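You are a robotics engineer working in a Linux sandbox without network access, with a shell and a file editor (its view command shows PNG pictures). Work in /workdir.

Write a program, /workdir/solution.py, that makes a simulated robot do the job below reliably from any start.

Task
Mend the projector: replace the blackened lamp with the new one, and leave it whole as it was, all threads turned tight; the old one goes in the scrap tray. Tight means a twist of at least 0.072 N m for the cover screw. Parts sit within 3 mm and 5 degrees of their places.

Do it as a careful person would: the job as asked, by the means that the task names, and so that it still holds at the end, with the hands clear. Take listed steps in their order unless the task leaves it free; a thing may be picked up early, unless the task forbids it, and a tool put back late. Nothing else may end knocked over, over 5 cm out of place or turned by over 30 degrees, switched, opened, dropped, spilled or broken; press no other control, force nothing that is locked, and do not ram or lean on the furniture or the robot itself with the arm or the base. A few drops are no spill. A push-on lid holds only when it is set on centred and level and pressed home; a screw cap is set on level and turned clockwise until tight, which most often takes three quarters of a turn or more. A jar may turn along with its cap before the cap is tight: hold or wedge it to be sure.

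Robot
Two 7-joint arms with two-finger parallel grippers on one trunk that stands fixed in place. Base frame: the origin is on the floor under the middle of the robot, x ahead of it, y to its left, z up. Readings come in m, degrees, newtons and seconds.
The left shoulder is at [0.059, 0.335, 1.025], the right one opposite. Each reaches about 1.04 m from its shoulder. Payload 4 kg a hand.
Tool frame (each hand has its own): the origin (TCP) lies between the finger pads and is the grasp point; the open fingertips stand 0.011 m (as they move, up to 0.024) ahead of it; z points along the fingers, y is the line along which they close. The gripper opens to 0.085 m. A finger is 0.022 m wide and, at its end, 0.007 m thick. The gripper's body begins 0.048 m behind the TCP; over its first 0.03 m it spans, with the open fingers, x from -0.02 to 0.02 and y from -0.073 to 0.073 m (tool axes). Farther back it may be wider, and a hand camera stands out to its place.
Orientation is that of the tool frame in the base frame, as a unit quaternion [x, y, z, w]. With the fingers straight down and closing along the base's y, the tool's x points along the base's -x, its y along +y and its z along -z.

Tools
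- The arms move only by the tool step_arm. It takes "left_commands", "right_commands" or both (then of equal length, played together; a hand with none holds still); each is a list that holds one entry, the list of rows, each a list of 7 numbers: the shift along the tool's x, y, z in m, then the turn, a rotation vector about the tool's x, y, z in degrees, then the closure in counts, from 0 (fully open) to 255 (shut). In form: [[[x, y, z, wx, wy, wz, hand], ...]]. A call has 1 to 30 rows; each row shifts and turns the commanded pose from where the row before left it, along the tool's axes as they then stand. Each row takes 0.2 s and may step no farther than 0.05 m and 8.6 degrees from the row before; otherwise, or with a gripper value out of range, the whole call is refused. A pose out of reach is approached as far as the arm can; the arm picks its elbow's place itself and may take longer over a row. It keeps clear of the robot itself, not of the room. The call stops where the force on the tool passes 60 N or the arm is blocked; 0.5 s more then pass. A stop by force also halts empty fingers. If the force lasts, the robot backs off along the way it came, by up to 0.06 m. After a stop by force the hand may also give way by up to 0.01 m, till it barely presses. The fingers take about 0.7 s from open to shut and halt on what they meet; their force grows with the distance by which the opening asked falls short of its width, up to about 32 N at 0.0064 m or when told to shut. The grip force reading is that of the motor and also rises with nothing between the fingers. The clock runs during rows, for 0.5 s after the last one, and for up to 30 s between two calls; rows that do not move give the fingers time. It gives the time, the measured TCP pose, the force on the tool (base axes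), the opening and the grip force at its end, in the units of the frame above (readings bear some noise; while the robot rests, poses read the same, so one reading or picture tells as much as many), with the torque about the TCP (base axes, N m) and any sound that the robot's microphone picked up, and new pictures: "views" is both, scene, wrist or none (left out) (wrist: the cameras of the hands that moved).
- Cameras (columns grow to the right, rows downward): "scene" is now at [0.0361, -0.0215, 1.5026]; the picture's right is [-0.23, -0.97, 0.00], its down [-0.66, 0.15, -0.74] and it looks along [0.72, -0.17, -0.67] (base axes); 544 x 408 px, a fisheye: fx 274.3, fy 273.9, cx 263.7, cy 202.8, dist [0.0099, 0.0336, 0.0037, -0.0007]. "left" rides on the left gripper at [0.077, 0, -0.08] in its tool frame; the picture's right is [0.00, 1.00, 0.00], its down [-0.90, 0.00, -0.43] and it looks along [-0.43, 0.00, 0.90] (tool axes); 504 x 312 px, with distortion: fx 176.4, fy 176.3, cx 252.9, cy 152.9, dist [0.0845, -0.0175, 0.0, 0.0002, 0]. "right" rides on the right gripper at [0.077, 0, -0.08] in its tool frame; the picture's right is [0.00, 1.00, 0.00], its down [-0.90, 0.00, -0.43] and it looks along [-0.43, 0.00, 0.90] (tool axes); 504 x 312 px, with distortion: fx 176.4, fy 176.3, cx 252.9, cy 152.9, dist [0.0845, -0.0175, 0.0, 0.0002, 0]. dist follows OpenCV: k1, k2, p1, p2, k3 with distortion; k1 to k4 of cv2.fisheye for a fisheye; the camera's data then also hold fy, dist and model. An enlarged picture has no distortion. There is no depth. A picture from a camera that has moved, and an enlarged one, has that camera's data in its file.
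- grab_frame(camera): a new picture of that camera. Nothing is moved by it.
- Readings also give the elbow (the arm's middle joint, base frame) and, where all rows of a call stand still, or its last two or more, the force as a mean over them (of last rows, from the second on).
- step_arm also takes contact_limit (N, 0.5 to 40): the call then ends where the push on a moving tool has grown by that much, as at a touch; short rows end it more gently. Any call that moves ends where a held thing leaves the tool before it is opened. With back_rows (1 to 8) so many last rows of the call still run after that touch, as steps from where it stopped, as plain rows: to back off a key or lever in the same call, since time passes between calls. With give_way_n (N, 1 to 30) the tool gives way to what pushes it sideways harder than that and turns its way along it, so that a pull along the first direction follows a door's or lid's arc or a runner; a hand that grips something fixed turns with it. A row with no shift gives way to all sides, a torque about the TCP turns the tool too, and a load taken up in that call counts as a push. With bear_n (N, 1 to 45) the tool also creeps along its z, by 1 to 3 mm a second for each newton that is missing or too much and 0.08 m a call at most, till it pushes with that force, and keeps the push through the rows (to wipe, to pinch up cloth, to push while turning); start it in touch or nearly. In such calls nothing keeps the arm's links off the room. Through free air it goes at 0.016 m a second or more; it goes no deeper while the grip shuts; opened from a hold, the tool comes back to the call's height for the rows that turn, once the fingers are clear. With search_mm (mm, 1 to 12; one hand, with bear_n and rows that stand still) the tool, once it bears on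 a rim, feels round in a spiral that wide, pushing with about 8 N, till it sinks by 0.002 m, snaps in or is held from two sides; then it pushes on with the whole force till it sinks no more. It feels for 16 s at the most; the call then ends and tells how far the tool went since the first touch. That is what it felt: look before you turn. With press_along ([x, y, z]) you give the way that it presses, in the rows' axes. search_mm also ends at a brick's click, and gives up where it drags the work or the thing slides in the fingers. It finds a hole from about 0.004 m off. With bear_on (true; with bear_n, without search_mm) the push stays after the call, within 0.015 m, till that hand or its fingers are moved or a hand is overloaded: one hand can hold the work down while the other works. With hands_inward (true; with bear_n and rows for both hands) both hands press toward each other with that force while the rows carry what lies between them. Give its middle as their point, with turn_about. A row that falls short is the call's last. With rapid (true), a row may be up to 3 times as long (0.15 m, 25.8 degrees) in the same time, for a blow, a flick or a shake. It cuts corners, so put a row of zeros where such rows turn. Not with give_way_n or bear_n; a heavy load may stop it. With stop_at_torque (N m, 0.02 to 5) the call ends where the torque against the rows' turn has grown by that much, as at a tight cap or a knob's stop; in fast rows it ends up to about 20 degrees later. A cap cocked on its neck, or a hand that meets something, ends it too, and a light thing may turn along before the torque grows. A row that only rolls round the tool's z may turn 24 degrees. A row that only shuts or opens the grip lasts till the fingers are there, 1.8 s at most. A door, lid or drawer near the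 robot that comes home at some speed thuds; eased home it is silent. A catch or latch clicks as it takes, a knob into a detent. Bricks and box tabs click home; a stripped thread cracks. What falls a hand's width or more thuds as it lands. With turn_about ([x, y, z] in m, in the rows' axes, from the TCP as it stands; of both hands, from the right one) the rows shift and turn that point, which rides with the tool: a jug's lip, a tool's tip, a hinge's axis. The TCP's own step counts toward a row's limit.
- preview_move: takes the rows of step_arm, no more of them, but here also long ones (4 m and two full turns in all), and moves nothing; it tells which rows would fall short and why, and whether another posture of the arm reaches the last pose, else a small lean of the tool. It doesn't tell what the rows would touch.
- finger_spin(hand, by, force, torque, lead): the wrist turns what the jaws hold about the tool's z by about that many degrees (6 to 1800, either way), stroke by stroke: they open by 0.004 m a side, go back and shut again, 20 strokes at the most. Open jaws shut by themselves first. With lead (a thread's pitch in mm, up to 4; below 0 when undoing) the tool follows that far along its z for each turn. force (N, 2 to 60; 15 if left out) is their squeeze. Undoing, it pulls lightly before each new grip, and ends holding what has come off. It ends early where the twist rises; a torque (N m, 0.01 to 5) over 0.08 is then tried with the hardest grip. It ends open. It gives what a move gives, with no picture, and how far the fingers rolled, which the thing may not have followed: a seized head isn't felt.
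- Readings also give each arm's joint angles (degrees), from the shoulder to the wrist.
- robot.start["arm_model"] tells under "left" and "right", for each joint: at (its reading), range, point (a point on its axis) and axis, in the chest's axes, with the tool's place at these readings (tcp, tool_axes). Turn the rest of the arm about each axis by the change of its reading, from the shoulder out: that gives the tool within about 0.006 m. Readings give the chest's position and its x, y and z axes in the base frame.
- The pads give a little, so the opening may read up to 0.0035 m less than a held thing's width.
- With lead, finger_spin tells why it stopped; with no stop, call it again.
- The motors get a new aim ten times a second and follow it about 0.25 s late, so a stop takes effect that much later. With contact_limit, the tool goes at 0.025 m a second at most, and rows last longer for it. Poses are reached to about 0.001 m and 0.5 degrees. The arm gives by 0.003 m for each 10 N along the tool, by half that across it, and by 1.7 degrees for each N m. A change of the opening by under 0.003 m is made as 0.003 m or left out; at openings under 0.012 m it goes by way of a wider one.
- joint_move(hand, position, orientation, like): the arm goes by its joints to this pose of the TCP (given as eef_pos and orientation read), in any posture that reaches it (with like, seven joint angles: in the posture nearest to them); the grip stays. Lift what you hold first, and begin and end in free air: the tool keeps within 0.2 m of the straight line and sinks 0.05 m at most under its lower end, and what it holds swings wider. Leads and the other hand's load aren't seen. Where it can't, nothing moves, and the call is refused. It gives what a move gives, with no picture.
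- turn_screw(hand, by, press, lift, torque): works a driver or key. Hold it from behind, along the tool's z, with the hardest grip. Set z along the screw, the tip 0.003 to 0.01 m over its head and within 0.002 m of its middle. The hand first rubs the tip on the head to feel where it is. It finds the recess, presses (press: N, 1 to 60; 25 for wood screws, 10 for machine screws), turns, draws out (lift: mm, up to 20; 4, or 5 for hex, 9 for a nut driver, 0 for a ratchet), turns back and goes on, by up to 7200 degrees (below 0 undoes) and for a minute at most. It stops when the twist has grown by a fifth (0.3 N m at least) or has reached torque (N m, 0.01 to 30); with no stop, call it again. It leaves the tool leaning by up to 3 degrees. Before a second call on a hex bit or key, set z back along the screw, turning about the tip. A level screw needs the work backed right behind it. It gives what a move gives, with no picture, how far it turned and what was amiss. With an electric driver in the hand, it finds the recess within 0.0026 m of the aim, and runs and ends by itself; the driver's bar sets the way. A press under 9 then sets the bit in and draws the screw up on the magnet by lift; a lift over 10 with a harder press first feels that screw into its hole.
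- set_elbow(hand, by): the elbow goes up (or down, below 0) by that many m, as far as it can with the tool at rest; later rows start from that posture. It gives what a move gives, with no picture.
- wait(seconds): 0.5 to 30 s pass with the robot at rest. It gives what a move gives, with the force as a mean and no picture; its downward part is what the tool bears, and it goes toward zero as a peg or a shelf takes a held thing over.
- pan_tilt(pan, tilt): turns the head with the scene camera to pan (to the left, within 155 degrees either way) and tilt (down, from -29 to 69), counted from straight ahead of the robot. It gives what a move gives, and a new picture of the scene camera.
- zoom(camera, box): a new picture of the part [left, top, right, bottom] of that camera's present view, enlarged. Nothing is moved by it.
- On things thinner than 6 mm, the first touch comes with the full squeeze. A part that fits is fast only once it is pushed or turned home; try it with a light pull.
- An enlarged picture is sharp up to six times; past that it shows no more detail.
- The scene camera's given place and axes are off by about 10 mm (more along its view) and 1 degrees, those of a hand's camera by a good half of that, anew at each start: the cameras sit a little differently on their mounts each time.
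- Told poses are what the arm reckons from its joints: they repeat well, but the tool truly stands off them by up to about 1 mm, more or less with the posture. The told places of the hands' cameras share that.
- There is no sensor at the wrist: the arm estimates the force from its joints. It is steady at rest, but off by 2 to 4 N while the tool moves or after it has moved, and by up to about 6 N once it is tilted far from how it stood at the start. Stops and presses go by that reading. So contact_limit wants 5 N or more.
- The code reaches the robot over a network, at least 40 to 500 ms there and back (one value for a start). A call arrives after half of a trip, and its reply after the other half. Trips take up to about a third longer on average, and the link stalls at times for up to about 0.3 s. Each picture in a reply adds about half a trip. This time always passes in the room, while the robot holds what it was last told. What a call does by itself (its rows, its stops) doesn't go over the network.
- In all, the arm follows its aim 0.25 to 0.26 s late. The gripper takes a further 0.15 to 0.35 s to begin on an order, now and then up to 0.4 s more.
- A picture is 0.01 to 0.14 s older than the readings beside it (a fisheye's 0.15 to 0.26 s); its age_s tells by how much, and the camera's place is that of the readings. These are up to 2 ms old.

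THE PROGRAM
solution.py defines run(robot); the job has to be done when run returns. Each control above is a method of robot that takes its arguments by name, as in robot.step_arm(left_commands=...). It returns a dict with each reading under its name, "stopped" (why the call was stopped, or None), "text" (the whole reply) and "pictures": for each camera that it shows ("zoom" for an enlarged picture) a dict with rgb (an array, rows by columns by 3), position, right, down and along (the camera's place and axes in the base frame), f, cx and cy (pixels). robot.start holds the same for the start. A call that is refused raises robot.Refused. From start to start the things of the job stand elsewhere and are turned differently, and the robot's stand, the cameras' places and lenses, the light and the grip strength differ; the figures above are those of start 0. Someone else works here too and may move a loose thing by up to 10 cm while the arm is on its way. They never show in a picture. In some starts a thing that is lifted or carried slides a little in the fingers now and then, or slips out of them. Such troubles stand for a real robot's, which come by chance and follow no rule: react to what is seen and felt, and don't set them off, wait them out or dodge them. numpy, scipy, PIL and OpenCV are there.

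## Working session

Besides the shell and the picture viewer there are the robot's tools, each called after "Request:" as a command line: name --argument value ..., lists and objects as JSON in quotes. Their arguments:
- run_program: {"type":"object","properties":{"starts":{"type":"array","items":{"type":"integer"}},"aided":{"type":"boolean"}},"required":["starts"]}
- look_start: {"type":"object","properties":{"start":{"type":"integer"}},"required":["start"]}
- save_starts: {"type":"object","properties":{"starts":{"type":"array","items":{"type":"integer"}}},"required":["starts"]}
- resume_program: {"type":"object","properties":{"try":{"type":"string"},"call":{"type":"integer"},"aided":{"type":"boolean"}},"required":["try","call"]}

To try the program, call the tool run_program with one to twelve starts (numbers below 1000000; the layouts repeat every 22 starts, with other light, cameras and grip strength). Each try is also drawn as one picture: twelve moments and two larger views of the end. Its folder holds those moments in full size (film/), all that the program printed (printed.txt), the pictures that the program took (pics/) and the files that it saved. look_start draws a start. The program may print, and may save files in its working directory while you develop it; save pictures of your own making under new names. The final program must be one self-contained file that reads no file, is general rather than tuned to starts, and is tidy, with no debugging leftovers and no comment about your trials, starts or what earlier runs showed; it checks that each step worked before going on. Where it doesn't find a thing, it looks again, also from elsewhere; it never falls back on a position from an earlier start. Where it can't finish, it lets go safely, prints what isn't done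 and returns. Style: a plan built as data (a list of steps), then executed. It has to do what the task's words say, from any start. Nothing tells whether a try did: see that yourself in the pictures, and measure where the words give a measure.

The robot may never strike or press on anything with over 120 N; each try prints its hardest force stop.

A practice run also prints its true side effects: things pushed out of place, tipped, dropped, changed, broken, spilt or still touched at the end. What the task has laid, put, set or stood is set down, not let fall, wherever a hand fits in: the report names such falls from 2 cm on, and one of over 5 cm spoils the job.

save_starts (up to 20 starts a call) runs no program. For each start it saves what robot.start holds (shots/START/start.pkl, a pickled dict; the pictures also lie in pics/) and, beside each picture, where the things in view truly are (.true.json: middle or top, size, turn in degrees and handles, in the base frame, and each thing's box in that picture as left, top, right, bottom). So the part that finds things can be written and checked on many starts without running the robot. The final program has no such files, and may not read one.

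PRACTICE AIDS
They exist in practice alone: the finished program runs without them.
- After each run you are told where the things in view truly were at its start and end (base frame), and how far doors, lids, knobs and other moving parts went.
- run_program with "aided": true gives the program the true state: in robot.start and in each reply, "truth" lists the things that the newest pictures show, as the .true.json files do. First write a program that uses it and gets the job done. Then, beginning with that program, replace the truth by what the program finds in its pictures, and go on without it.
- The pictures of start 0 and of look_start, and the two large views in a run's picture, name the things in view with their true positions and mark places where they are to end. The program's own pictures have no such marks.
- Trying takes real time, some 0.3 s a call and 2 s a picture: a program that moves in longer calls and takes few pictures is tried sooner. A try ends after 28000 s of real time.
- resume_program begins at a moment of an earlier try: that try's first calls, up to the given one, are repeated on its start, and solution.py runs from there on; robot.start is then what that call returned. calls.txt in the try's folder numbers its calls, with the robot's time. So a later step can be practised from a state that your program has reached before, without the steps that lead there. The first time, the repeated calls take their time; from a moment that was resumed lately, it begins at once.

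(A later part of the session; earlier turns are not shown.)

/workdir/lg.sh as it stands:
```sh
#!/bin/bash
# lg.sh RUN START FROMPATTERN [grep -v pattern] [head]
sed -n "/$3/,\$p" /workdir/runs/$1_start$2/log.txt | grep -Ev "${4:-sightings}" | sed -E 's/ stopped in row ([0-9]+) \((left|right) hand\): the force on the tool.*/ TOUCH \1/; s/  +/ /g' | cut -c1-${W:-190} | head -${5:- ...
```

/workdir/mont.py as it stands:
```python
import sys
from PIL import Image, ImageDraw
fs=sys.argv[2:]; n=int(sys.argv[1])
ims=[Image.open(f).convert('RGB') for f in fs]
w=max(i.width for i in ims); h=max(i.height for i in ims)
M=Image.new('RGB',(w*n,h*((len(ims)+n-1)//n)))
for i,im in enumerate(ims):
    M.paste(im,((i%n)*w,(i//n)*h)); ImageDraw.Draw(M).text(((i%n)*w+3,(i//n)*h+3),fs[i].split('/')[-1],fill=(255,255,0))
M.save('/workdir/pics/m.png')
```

Request:
run_program --starts '[1,2,3,6,10,16,18,20]' --aided true

```text
start 1: the program ran to its end; ended at 636 s after 395 calls; force stops 0; side effects: none; picture: runs/040_start1/film.png
truly, at the start (base frame, m): projector middle [0.535, 0.442, 0.81], turned -62.0 degrees; lamp middle [0.819, 0.433, 0.776], turned -78.0 degrees; lamp cover middle [0.562, 0.389, 0.843], turned -62.0 degrees; cover screw middle [0.532, 0.414, 0.882], turned -62.0 degrees; scrap tray top [0.437, 0.664, 0.744], turned -56.0 degrees; scrap tray middle [0.437, 0.664, 0.752], turned -56.0 degrees; stubby screwdriver middle [0.755, 0.325, 0.764], turned -50.0 degrees
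truly, at the end (base frame, m): projector middle [0.535, 0.442, 0.81], turned -62.0 degrees; lamp middle [0.822, 0.431, 0.776], turned -78.0 degrees; lamp cover middle [0.562, 0.389, 0.843], turned -62.0 degrees; cover screw middle [0.532, 0.414, 0.882], turned -30.0 degrees; scrap tray top [0.437, 0.664, 0.744], turned -56.0 degrees; stubby screwdriver middle [0.748, 0.331, 0.764], turned -52.0 degrees; scrap tray middle [0.437, 0.664, 0.752], turned -56.0 degrees; projector board middle [0.792, 0.274, 0.75], turned -50.0 degrees
Could not break the cover screws loose: the screwdriver slipped out of the fingers.
Not done: .

start 2: the program ran to its end; ended at 98 s after 67 calls; force stops 0; side effects: none; picture: runs/040_start2/film.png
truly, at the start (base frame, m): projector middle [0.596, 0.149, 0.81], turned -76.0 degrees; lamp middle [0.843, -0.049, 0.752], turned -90.0 degrees; lamp cover middle [0.611, 0.091, 0.843], turned -76.0 degrees; cover screw middle [0.587, 0.123, 0.882], turned -76.0 degrees; scrap tray top [0.671, 0.38, 0.744], turned -122.0 degrees; scrap tray middle [0.671, 0.38, 0.752], turned -122.0 degrees
truly, at the end (base frame, m): projector middle [0.596, 0.149, 0.81], turned -76.0 degrees; lamp middle [0.843, -0.049, 0.752], turned -90.0 degrees; lamp cover middle [0.611, 0.091, 0.843], turned -76.0 degrees; cover screw middle [0.634, 0.06, 0.882], turned -76.0 degrees; cover screw middle [0.587, 0.123, 0.882], turned -76.0 degrees; scrap tray top [0.671, 0.38, 0.744], turned -122.0 degrees; scrap tray middle [0.671, 0.38, 0.752], turned -122.0 degrees; projector board middle [0.651, -0.169, 0.75], turned -89.0 degrees; stubby screwdriver middle [0.655, -0.109, 0.764], turned -89.0 degrees
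Could not stand the new lamp within reach: no hand can take the new lamp to its place.
Not done: stand the new lamp within reach.

start 3: the program ran to its end; ended at 206 s after 148 calls; force stops 0; side effects: none; picture: runs/040_start3/film.png
truly, at the start (base frame, m): projector middle [0.655, 0.04, 0.81], turned -117.0 degrees; lamp middle [0.842, -0.182, 0.776], turned -92.0 degrees; lamp cover middle [0.628, -0.013, 0.843], turned -117.0 degrees; scrap tray top [0.715, 0.288, 0.744], turned -92.0 degrees
truly, at the end (base frame, m): projector middle [0.655, 0.04, 0.81], turned -117.0 degrees; lamp cover middle [0.628, -0.013, 0.843], turned -117.0 degrees; cover screw middle [0.625, -0.052, 0.882], turned -81.0 degrees; cover screw middle [0.631, 0.026, 0.882], turned -82.0 degrees; scrap tray top [0.715, 0.288, 0.744], turned -92.0 degrees; scrap tray middle [0.715, 0.288, 0.752], turned -92.0 degrees; stubby screwdriver middle [0.73, -0.202, 0.764], turned -93.0 degrees; projector board middle [0.722, -0.263, 0.75], turned -92.0 degrees
The projector is mended.

start 6: the program ran to its end; ended at 423 s after 245 calls; force stops 0; side effects: none; picture: runs/040_start6/film.png
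truly, at the start (base frame, m): projector middle [0.696, 0.137, 0.81], turned -116.0 degrees; lamp middle [0.73, -0.056, 0.776], turned 50.0 degrees; lamp cover middle [0.67, 0.084, 0.843], turned -116.0 degrees; scrap tray top [0.724, 0.367, 0.744], turned -107.0 degrees; stubby screwdriver middle [0.682, -0.105, 0.764], turned -87.0 degrees; projector board middle [0.68, -0.166, 0.75], turned -87.0 degrees
truly, at the end (base frame, m): projector middle [0.696, 0.137, 0.81], turned -116.0 degrees; lamp middle [0.543, 0.498, 0.768], turned 141.0 degrees; lamp cover middle [0.67, 0.084, 0.843], turned -116.0 degrees; cover screw middle [0.668, 0.045, 0.882], turned -84.0 degrees; scrap tray top [0.724, 0.367, 0.744], turned -107.0 degrees; stubby screwdriver middle [0.603, -0.208, 0.764], turned 9.0 degrees; projector board middle [0.68, -0.166, 0.75], turned -87.0 degrees; scrap tray middle [0.724, 0.367, 0.752], turned -107.0 degrees
Could not break the cover screws loose: the right arm did not get where it should.
Could not put away what is held: the right arm did not get where it should.
Could not take the hands clear: the right arm did not get where it should.
Not done: .

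start 10: the program ran to its end; ended at 472 s after 285 calls; force stops 0; side effects: none; picture: runs/040_start10/film.png
truly, at the start (base frame, m): projector middle [0.523, 0.428, 0.81], turned -45.0 degrees; lamp middle [0.841, 0.478, 0.752], turned 145.0 degrees; lamp cover middle [0.565, 0.386, 0.843], turned -45.0 degrees; cover screw middle [0.601, 0.371, 0.882], turned -45.0 degrees; cover screw middle [0.529, 0.401, 0.882], turned -45.0 degrees; scrap tray top [0.48, 0.657, 0.744], turned -41.0 degrees; scrap tray middle [0.48, 0.657, 0.752], turned -41.0 degrees
truly, at the end (base frame, m): projector middle [0.523, 0.428, 0.81], turned -45.0 degrees; lamp middle [0.686, 0.639, 0.768], turned 152.0 degrees; lamp cover middle [0.565, 0.386, 0.843], turned -45.0 degrees; cover screw middle [0.529, 0.401, 0.882], turned -6.0 degrees; scrap tray top [0.48, 0.657, 0.744], turned -41.0 degrees; scrap tray middle [0.48, 0.657, 0.752], turned -41.0 degrees; stubby screwdriver middle [0.76, 0.319, 0.765], turned -37.0 degrees; projector board middle [0.808, 0.283, 0.75], turned -36.0 degrees; projector leaflet middle [0.77, 0.749, 0.873], turned -48.0 degrees
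The projector is mended.

start 16: the program ran to its end; ended at 251 s after 161 calls; force stops 0; side effects: none; picture: runs/040_start16/film.png
truly, at the start (base frame, m): projector middle [0.552, 0.443, 0.81], turned -31.0 degrees; lamp middle [0.675, 0.317, 0.776], turned -106.0 degrees; lamp cover middle [0.603, 0.412, 0.843], turned -31.0 degrees; cover screw middle [0.642, 0.407, 0.882], turned -31.0 degrees; cover screw middle [0.564, 0.418, 0.882], turned -31.0 degrees; scrap tray top [0.431, 0.69, 0.744], turned -32.0 degrees; scrap tray middle [0.431, 0.69, 0.752], turned -32.0 degrees
truly, at the end (base frame, m): projector middle [0.552, 0.443, 0.81], turned -31.0 degrees; lamp middle [0.675, 0.316, 0.776], turned -106.0 degrees; lamp cover middle [0.603, 0.412, 0.843], turned -31.0 degrees; cover screw middle [0.564, 0.418, 0.882], turned 3.0 degrees; scrap tray top [0.431, 0.69, 0.744], turned -32.0 degrees; scrap tray middle [0.431, 0.69, 0.752], turned -32.0 degrees; stubby screwdriver middle [0.769, 0.334, 0.764], turned -47.0 degrees; projector leaflet middle [0.829, 0.684, 0.873], turned -49.0 degrees; projector board middle [0.806, 0.285, 0.75], turned -47.0 degrees
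The projector is mended.

start 18: the program ran to its end; ended at 417 s after 253 calls; force stops 0; side effects: pj lamp broken; picture: runs/040_start18/film.png
truly, at the start (base frame, m): projector middle [0.589, 0.144, 0.81], turned -79.0 degrees; lamp middle [0.833, -0.03, 0.752], turned 93.0 degrees; lamp cover middle [0.6, 0.086, 0.843], turned -79.0 degrees; cover screw middle [0.579, 0.118, 0.882], turned -79.0 degrees; scrap tray top [0.681, 0.392, 0.744], turned -110.0 degrees; scrap tray middle [0.681, 0.392, 0.752], turned -110.0 degrees
truly, at the end (base frame, m): projector middle [0.589, 0.144, 0.81], turned -79.0 degrees; lamp middle [-5.9, -5.85, -59.972], turned -92.0 degrees; lamp cover middle [0.6, 0.086, 0.843], turned -79.0 degrees; cover screw middle [0.622, 0.053, 0.882], turned -79.0 degrees; cover screw middle [0.579, 0.118, 0.882], turned -79.0 degrees; scrap tray top [0.681, 0.392, 0.744], turned -110.0 degrees; scrap tray middle [0.681, 0.392, 0.752], turned -110.0 degrees; projector board middle [0.67, -0.172, 0.75], turned -86.0 degrees
Could not stand the new lamp within reach: no hand can take the new lamp to its place.
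Not done: stand the new lamp within reach.

start 20: the program ran to its end; ended at 411 s after 221 calls; force stops 0; side effects: none; picture: runs/040_start20/film.png
truly, at the start (base frame, m): projector middle [0.693, -0.06, 0.81], turned -78.0 degrees; lamp middle [0.837, -0.314, 0.753], turned -97.0 degrees; lamp cover middle [0.705, -0.118, 0.843], turned -78.0 degrees; cover screw middle [0.683, -0.086, 0.882], turned -78.0 degrees; scrap tray top [0.676, 0.17, 0.744], turned -100.0 degrees; stubby screwdriver middle [0.672, -0.315, 0.764], turned -95.0 degrees; projector board middle [0.661, -0.374, 0.75], turned -95.0 degrees; scrap tray middle [0.676, 0.17, 0.752], turned -100.0 degrees
truly, at the end (base frame, m): projector middle [0.693, -0.06, 0.81], turned -78.0 degrees; lamp middle [0.546, 0.096, 0.768], turned -81.0 degrees; lamp cover middle [0.705, -0.118, 0.843], turned -78.0 degrees; cover screw middle [0.727, -0.151, 0.882], turned -42.0 degrees; cover screw middle [0.683, -0.086, 0.882], turned -42.0 degrees; scrap tray top [0.676, 0.17, 0.744], turned -100.0 degrees; scrap tray middle [0.676, 0.17, 0.752], turned -100.0 degrees; stubby screwdriver middle [0.672, -0.313, 0.764], turned -96.0 degrees; projector leaflet middle [0.965, 0.026, 0.873], turned -73.0 degrees; projector board middle [0.662, -0.374, 0.75], turned -96.0 degrees
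The projector is mended.
```

```bash
cd /workdir && grep -H TROUBLE runs/040_*/log.txt | cut -c1-220 | sed 's/runs\/040_//; s/\/log.txt//'; W=200 ./lg.sh 040 18 'STEP 1' 'xxxx' 75
```

```text
start1:  600 c373 TROUBLE the driver does not turn the screws ['drive_screws']
start1:  626 c390 TROUBLE the screwdriver slipped out of the fingers ['drive_screws', 'take_driver', 'take', 'move', 'play']
start18:  186 c116 TROUBLE no place for the new lamp ['stand_ready', 'move_to_free_spot', 'carry', 'put', 'plan', 'cheapest']
start18:  417 c253 TROUBLE no hand can take the new lamp to its place ['stand_ready', 'move_to_free_spot', 'carry', 'take', 'ap', 'approach', 'p', 'plan', 'cheapest']
start2:   95 c65 TROUBLE no hand can take the new lamp to its place ['stand_ready', 'move_to_free_spot', 'carry', 'take', 'ap', 'approach', 'p', 'plan', 'cheapest']
start2:   98 c67 TROUBLE no hand can take the new lamp to its place ['stand_ready', 'move_to_free_spot', 'carry', 'take', 'ap', 'approach', 'p', 'plan', 'cheapest']
start6:  349 c218 TROUBLE the right arm did not get where it should ['drive_screws', 'drive', 'ap', 'approach', 'go', 'make_way', 'rest', 'travel', 'move']
start6:  351 c221 TROUBLE the right arm did not get where it should ['drive_screws', 'put_driver_back', 'carry', 'put', 'go', 'make_way', 'rest', 'travel', 'move']
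 18 c10 STEP 1 find the projector, the scrap tray, the screwdriver and the new lamp real 13
 21 c15 sightings leaflet 5.7s v001 [(0.99, [0.962, 0.242, 0.877]), (0.74, [0.402, -0.048, 0.886]), (0.68, [0.409, 0.048, 0.886])] 
 24 c20 sightings projector 44.6s v002 [(0.72, [0.577, 0.153, 0.824]), (0.52, [0.523, 0.137, 0.823]), (0.39, [0.509, 0.093, 0.826])] err [-11.9 7.8 9. ] yaw -79.6/-79.0 tilt 0.0/0
 42 c22 examine left projector v003 score 0.98 [0.6021 0.0874 0.8055] d 0.42 err [ 1.9 1.8 -1.7] yaw -79.1/-79.0 tilt 0.0/0
 42 c23 examine left projector v004 score 0.98 [0.6022 0.087 0.8051] d 0.42 err [ 2. 1.5 -2.1] yaw -79.2/-79.0 tilt 0.0/0
 47 c26 head v005 [10.7 -9.4 0.1] [-0.31 -0.16 -0.36] 0.85
 49 c31 sightings leaflet 0.8s v006 [(0.99, [0.969, 0.239, 0.873]), (0.79, [0.415, -0.039, 0.874]), (0.65, [0.421, 0.083, 0.873])] 
 51 c36 sightings scrap tray 1.5s v007 [(0.99, [0.682, 0.395, 0.749]), (0.54, [0.735, -0.22, 0.751]), (0.51, [0.726, -0.099, 0.751])] err [ 0.7 3.4 -3.4] yaw 70.9/-110.0 tilt 0.0/0
 59 c39 examine left scrap tray v008 score 0.98 [0.6811 0.3947 0.7371] d 0.31 err [ 0.1 2.7 -2.4] yaw 70.6/-110.0 tilt 0.0/0
 59 c40 examine left scrap tray v009 score 0.98 [0.6811 0.3946 0.7371] d 0.31 err [ 0.1 2.6 -2.4] yaw 70.5/-110.0 tilt 0.0/0
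 66 c47 sightings screwdriver 5.7s v010 [(0.9, [0.67, -0.109, 0.759]), (0.71, [0.676, -0.07, 0.759]), (0.55, [0.766, -0.072, 0.759])] no truth
 75 c50 examine right screwdriver v011 score 0.85 [ 0.6727 -0.1586 0.7558] d 0.25 err [-0.8 0.4 -0. ] yaw 93.1/-86.0 tilt 83.5/0
 75 c51 examine right screwdriver v012 score 0.84 [ 0.6725 -0.1594 0.7568] d 0.25 err [-1. -0.4 1. ] yaw 93.1/-86.0 tilt 83.5/0
 81 c58 sightings new lamp 3.8s v013 [(0.86, [0.829, -0.027, 0.752]), (0.53, [0.176, 0.007, 0.752]), (0.51, [0.179, 0.186, 0.752])] err [-4.2 3.3 -0.3] yaw 3.3/93.0 tilt 90.0/90
 90 c61 examine right new lamp v014 score 0.86 [ 0.8051 -0.0318 0.7518] d 0.24 err [ 0.6 -0.3 -0.2] yaw 3.1/93.0 tilt 90.0/90
 90 c62 examine right new lamp v015 score 0.85 [ 0.8045 -0.0323 0.7526] d 0.24 err [-0. -0.7 0.6] yaw 3.1/93.0 tilt 90.0/90
 90 c62 STEP 2 stand the new lamp within reach real 134
 97 c66 spots v016 [[0.55, 0.58], [0.5, 0.52], [0.6, 0.6], [0.45, 0.52], [0.65, 0.62], [0.7, 0.61], [0.55, 0.53], [0.6, 0.55], [0.62, -0.23], [0.55, 0.35], [0.65, 0.57], [0.55, 0.48]]
 97 c66 plan new lamp cost 1.3 left [ 0.8253 -0.0312 0.7678] tilt 45 posture [ 0.667 71.986 31.656 79.749]
 107 c69 examine left new lamp v017 score 0.80 [ 0.8055 -0.0315 0.7527] d 0.21 err [0.9 0.1 0.7] yaw 3.2/93.0 tilt 90.0/90
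 122 c79 taken new lamp w 0.0248 g 30.9 j [44.9, 66.1, 29.3, 51.7, 5.8, 30.2, -48.2]
 122 c80 grip new lamp v018 sc 0.81 moved [-3.5 0.2 2.6] turn [-0. 5.9 -0.1] w 0.0248 new err [-0.3 0.3 -1.1] yaw 3.8/93.0 tilt 84.5/90
 132 c85 grip new lamp v019 sc 0.80 moved [-1.1 -0.1 0.4] turn [-0. -2.7 0.7] w 0.0248 new err [ 2. 0.6 -3.3] yaw 149.8/-131.0 tilt 92.8/96
 147 c92 left 29 {'contact_limit': 6} [0.5557, 0.5735, 0.7688] F [-1.9, 0.0, 0.4] T -0.28 w 0.0248 g 31.2 j [2, 80, 49, 42, -15, 95, -124] TOUCH 25
 154 c97 examine left new lamp v020 score 0.81 [0.5764 0.5617 0.7487] d 0.21 err [ 1.9 0.2 -3.2] yaw 149.4/-120.0 tilt 90.0/90
 166 c102 spots v021 [[0.5, 0.52], [0.66, 0.62], [0.45, 0.52], [0.71, 0.6], [0.54, 0.49], [0.67, 0.57], [0.55, 0.35], [0.56, 0.44], [0.53, 0.4], [0.72, 0.55], [0.59, 0.5], [0.63, 0.53]]
 166 c102 plan new lamp cost 1.8 left [0.5371 0.585 0.7654] tilt 30 posture [ 0.477 48.557 35.575 -122.039]
 172 c105 examine left new lamp v022 score 0.78 [0.5751 0.5627 0.7499] d 0.21 err [ 0.4 1. -2.1] yaw 150.0/-120.0 tilt 90.0/90
 186 c115 taken new lamp w 0.0248 g 31.2 j [-55.2, 40.5, -16.6, 98.1, -30.6, 37.5, 96.9]
 186 c116 grip new lamp v023 sc 0.81 moved [ 0.4 -0.7 -2.2] turn [-0.1 3.2 0. ] w 0.0248 new err [-0.8 1.8 -2.3] yaw 150.0/-121.0 tilt 93.7/90
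 186 c116 TROUBLE no place for the new lamp ['stand_ready', 'move_to_free_spot', 'carry', 'put', 'plan', 'cheapest']
 191 c118 STEP 2 stand the new lamp within reach real 210
 196 c121 spots v024 [[0.55, 0.58], [0.5, 0.52], [0.6, 0.6], [0.45, 0.52], [0.55, 0.53], [0.6, 0.55], [0.65, 0.62], [0.55, 0.35], [0.55, 0.48], [0.53, 0.62], [0.55, 0.4], [0.65, 0.55]]
 196 c121 taken new lamp w 0.0248 g 31.4 j [-31.8, 20.9, -32.4, 83.8, 11.3, 78.6, 143.6]
 196 c122 grip new lamp v025 sc 0.83 moved [-1.1 -0.1 3.4] turn [-0. -1.2 -0.2] w 0.0248 new err [ 1.2 0.6 -1.3] yaw 35.4/171.0 tilt 62.3/59
 210 c127 grip new lamp v026 sc 0.82 moved [-0.2 0.1 0.3] turn [-0. -0.8 0.2] w 0.0248 new err [ 0.4 0.4 -0.1] yaw -90.4/7.0 tilt 89.4/86
 224 c134 left 29 {'contact_limit': 6} [0.5515, 0.56, 0.7724] F [-1.3, -1.4, 0.8] T -0.15 w 0.0248 g 31.2 j [8, 52, 29, 96, 11, 31, -90] TOUCH 23
 230 c139 examine left new lamp v027 score 0.71 [0.5517 0.6056 0.7531] d 0.21 err [0.8 2.1 1.1] yaw -89.9/0.0 tilt 89.9/90
 241 c144 spots v028 [[0.45, 0.52], [0.65, 0.62], [0.7, 0.61], [0.5, 0.51], [0.64, 0.57], [0.55, 0.35], [0.55, 0.48], [0.72, 0.56], [0.55, 0.4], [0.61, 0.52], [0.76, 0.29]]
 241 c144 plan new lamp cost 0.7 left [0.5518 0.5544 0.7683] tilt 45 posture [ 0.495 55.266 51.403 143.067]
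 250 c148 examine left new lamp v029 score 0.82 [0.5519 0.6039 0.7532] d 0.21 err [0.9 0.4 1.2] yaw -89.9/0.0 tilt 89.9/90
 265 c158 taken new lamp w 0.0248 g 31.0 j [20.1, 49.2, 33.4, 97.2, 32.0, 41.4, -112.1]
 265 c159 grip new lamp v030 sc 0.86 moved [-0.8 0.1 0.6] turn [-0.1 -0.2 0.1] w 0.0248 new err [ 0.9 -0.1 -0.4] yaw -89.7/0.0 tilt 90.1/90
 275 c164 grip new lamp v031 sc 0.83 moved [-0.1 -0.1 0.1] turn [-0. 0.3 -0.5] w 0.0248 new err [0.2 1.1 0.2] yaw 120.1/-87.0 tilt 0.4/0
 292 c172 left 1 {} [0.4541, 0.5034, 0.7828] F [-1.4, -1.8, 1.2] T -0.34 w 0.0409 g 0.0 j [1, 54, -1, 95, 42, 66, 29] heard: crash
 298 c176 examine left new lamp v032 score 0.03 [0.4429 0.5464 0.7316] d 0.20 err [ 6342.9 6396.4 60732.1] yaw 120.1/-92.0 tilt 0.0/0
 312 c183 examine right new lamp v033 score 0.31 [0.4748 0.4636 0.7518] d 0.24 err [ 6346.7 6318.3 60723.8] yaw 170.5/-92.0 tilt 90.0/0
 312 c184 examine right new lamp v034 score 0.28 [0.4745 0.4636 0.752 ] d 0.24 err [ 6346. 6313.4 60724. ] yaw -179.5/-92.0 tilt 90.0/0
 316 c186 right 2 {} [0.4486, 0.3889, 0.9732] F [-0.2, 0.3, -1.3] T 0.03 w 0.0851 g 0.0 j [44, 56, -25, 47, -4, 46, 39] stopped in row 2 (right hand): the arm was blocked (hand on the other stops so f
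 321 c187 right 24 {} [0.4898, -0.4002, 1.0545] F [0.6, 1.4, 0.7] T -0.1 w 0.0851 g 0.2 j [-33, 21, -35, 83, 13, 80, 143] stops so far: 1
 322 c188 right 2 {} [0.4898, -0.3997, 1.0474] F [0.2, 0.4, 1.1] T 0.08 w 0.0851 g 0.1 j [-34, 21, -35, 84, 12, 78, 142] stops so far: 1
 323 c193 sightings new lamp 3.2s v035 [(0.56, [0.179, 0.188, 0.752]), (0.55, [0.75, -0.097, 0.752]), (0.53, [0.749, -0.041, 0.752])] err [ 6078.5 6037.5 60723.8] yaw 60.2/-92.0 tilt 90.0/0
 332 c194 right 18 {} [0.2918, 0.1252, 0.9875] F [-0.2, -0.8, -0.9] T -0.23 w 0.0851 g 0.1 j [18, 45, -46, 77, -9, 72, 98] stops so far: 1
 333 c195 right 6 {} [0.2911, 0.1248, 0.8465] F [0.4, 0.7, -0.1] T 0.04 w 0.0851 g 0.1 j [19, 57, -42, 85, -6, 56, 106] stops so far: 1
 333 c196 examine right new lamp v036 score 0.35 [0.2013 0.1956 0.7512] d 0.24 err [ 6104.7 6017.3 60723.2] yaw -83.2/-92.0 tilt 90.0/0
 333 c197 examine right new lamp v037 score 0.32 [0.2009 0.1955 0.75 ] d 0.24 err [ 6104.4 6017.2 60722. ] yaw -82.9/-92.0 tilt 90.0/0
 336 c198 right 6 {} [0.2911, 0.1241, 0.9883] F [0.2, 0.2, -0.8] T 0.02 w 0.0851 g 0.1 j [17, 45, -46, 77, -9, 72, 98] stops so far: 1
 340 c199 right 16 {} [0.6881, -0.2105, 0.9851] F [0.6, 0.6, 0.6] T -0.18 w 0.0851 g 0.0 j [-21, 40, -26, 79, -26, 48, 77] stops so far: 1
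 342 c200 right 5 {} [0.6867, -0.2094, 0.8462] F [-0.1, 1.1, 0.8] T -0.09 w 0.0851 g 0.1 j [-22, 52, -29, 87, -28, 31, 90] stops so far: 1
 342 c201 examine right new lamp v038 score 0.40 [ 0.7577 -0.0276 0.7527] d 0.29 err [ 6653.9 5794.1 60724.7] yaw -97.6/-92.0 tilt 90.0/0
 342 c202 examine right new lamp v039 score 0.35 [ 0.7631 -0.0295 0.7543] d 0.29 err [ 6655.4 5793.1 60726.3] yaw -105.8/-92.0 tilt 90.0/0
 344 c203 right 6 {} [0.6862, -0.2091, 0.9882] F [0.2, 1.0, -0.4] T -0.1 w 0.0851 g 0.1 j [-20, 39, -26, 80, -26, 47, 77] stops so far: 1
 345 c204 right 3 {} [0.7172, -0.1658, 0.9877] F [0.5, 0.4, 0.7] T -0.12 w 0.0851 g 0.0 j [-14, 49, -27, 59, -20, 64, 80] stops so far: 1
 347 c205 right 6 {} [0.7177, -0.1666, 0.8459] F [0.6, 0.7, 1.0] T -0.06 w 0.0851 g 0.0 j [-15, 59, -27, 68, -22, 49, 92] stops so far: 1
 347 c206 examine right new lamp v040 score 0.33 [ 0.7546 -0.0244 0.7522] d 0.26 err [ 6652.6 5797.2 60724.2] yaw -94.1/-92.0 tilt 90.0/0
 347 c207 examine right new lamp v041 score 0.29 [ 0.7589 -0.025 0.7526] d 0.26 err [ 6654.4 5796.9 60724.6] yaw -99.1/-92.0 tilt 90.0/0
 350 c208 right 6 {} [0.7166, -0.1654, 0.9886] F [1.2, 1.1, 0.4] T -0.03 w 0.0851 g 0.1 j [-14, 49, -26, 60, -21, 63, 82] stops so far: 1
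 353 c209 right 12 {} [0.4899, -0.4004, 1.0475] F [0.7, 0.7, -0.2] T -0.11 w 0.0851 g 0.1 j [-32, 21, -32, 84, 11, 78, 144] stops so far: 1
 355 c210 left 7 {} [0.5302, 0.1998, 1.0671] F [-0.3, -0.4, -0.8] T -0.09 w 0.0848 g 0.0 j [-8, 18, -38, 88, 22, 66, 136] stops so far: 1
 356 c211 left 2 {} [0.5301, 0.2009, 1.0574] F [1.0, -0.7, -1.7] T -0.01 w 0.0848 g 0.1 j [-7, 18, -38, 89, 24, 64, 134] stops so far: 1
 356 c216 sightings new lamp 1.7s v042 [(0.58, [0.755, -0.043, 0.752]), (0.54, [0.561, -0.056, 0.752]), (0.53, [0.715, -0.271, 0.752])] err [ 6655.1 5806.9 60723.9] yaw 142.3/-92.0 tilt 90.0/0
 360 c217 left 7 {} [0.4898, 0.4002, 1.0493] F [-0.2, -0.1, -1.4] T -0.23 w 0.0848 g 0.0 j [-30, 20, -30, 84, 10, 78, 145] stops so far: 1
 364 c218 right 13 {} [0.6924, -0.1554, 0.9878] F [0.6, 0.8, 0.4] T -0.17 w 0.0851 g 0.2 j [-14, 40, -26, 78, -24, 44, 72] stops so far: 1
 366 c219 right 6 {} [0.6925, -0.1563, 0.846] F [0.9, 0.8, 0.2] T 0.01 w 0.0851 g 0.0 j [-16, 52, -29, 87, -27, 27, 84] stops so far: 1
 366 c220 examine right new lamp v043 score 0.31 [ 0.7599 -0.024 0.752 ] d 0.26 err [ 6653.7 5798.2 60724. ] yaw -102.6/-92.0 tilt 90.0/0
```

```bash
cd /workdir && sed -n 160,178p runs/040_start18/calls.txt | cut -c1-200; python3 mont.py 3 runs/040_start18/v028*.jpg runs/040_start18/v031*.jpg runs/040_start18/v032*.jpg
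```

```text
160 268.0 s step_arm
161 272.8 s step_arm
162 274.4 s step_arm
163 275.4 s step_arm
164 275.6 s zoom
165 277.6 s step_arm
166 280.8 s step_arm
167 281.8 s step_arm
168 282.8 s step_arm
169 283.8 s step_arm
170 284.8 s step_arm
171 291.2 s step_arm
172 292.5 s step_arm
173 294.9 s step_arm
174 296.1 s step_arm
175 297.7 s step_arm
176 297.8 s zoom
177 299.7 s step_arm
178 302.9 s step_arm
```

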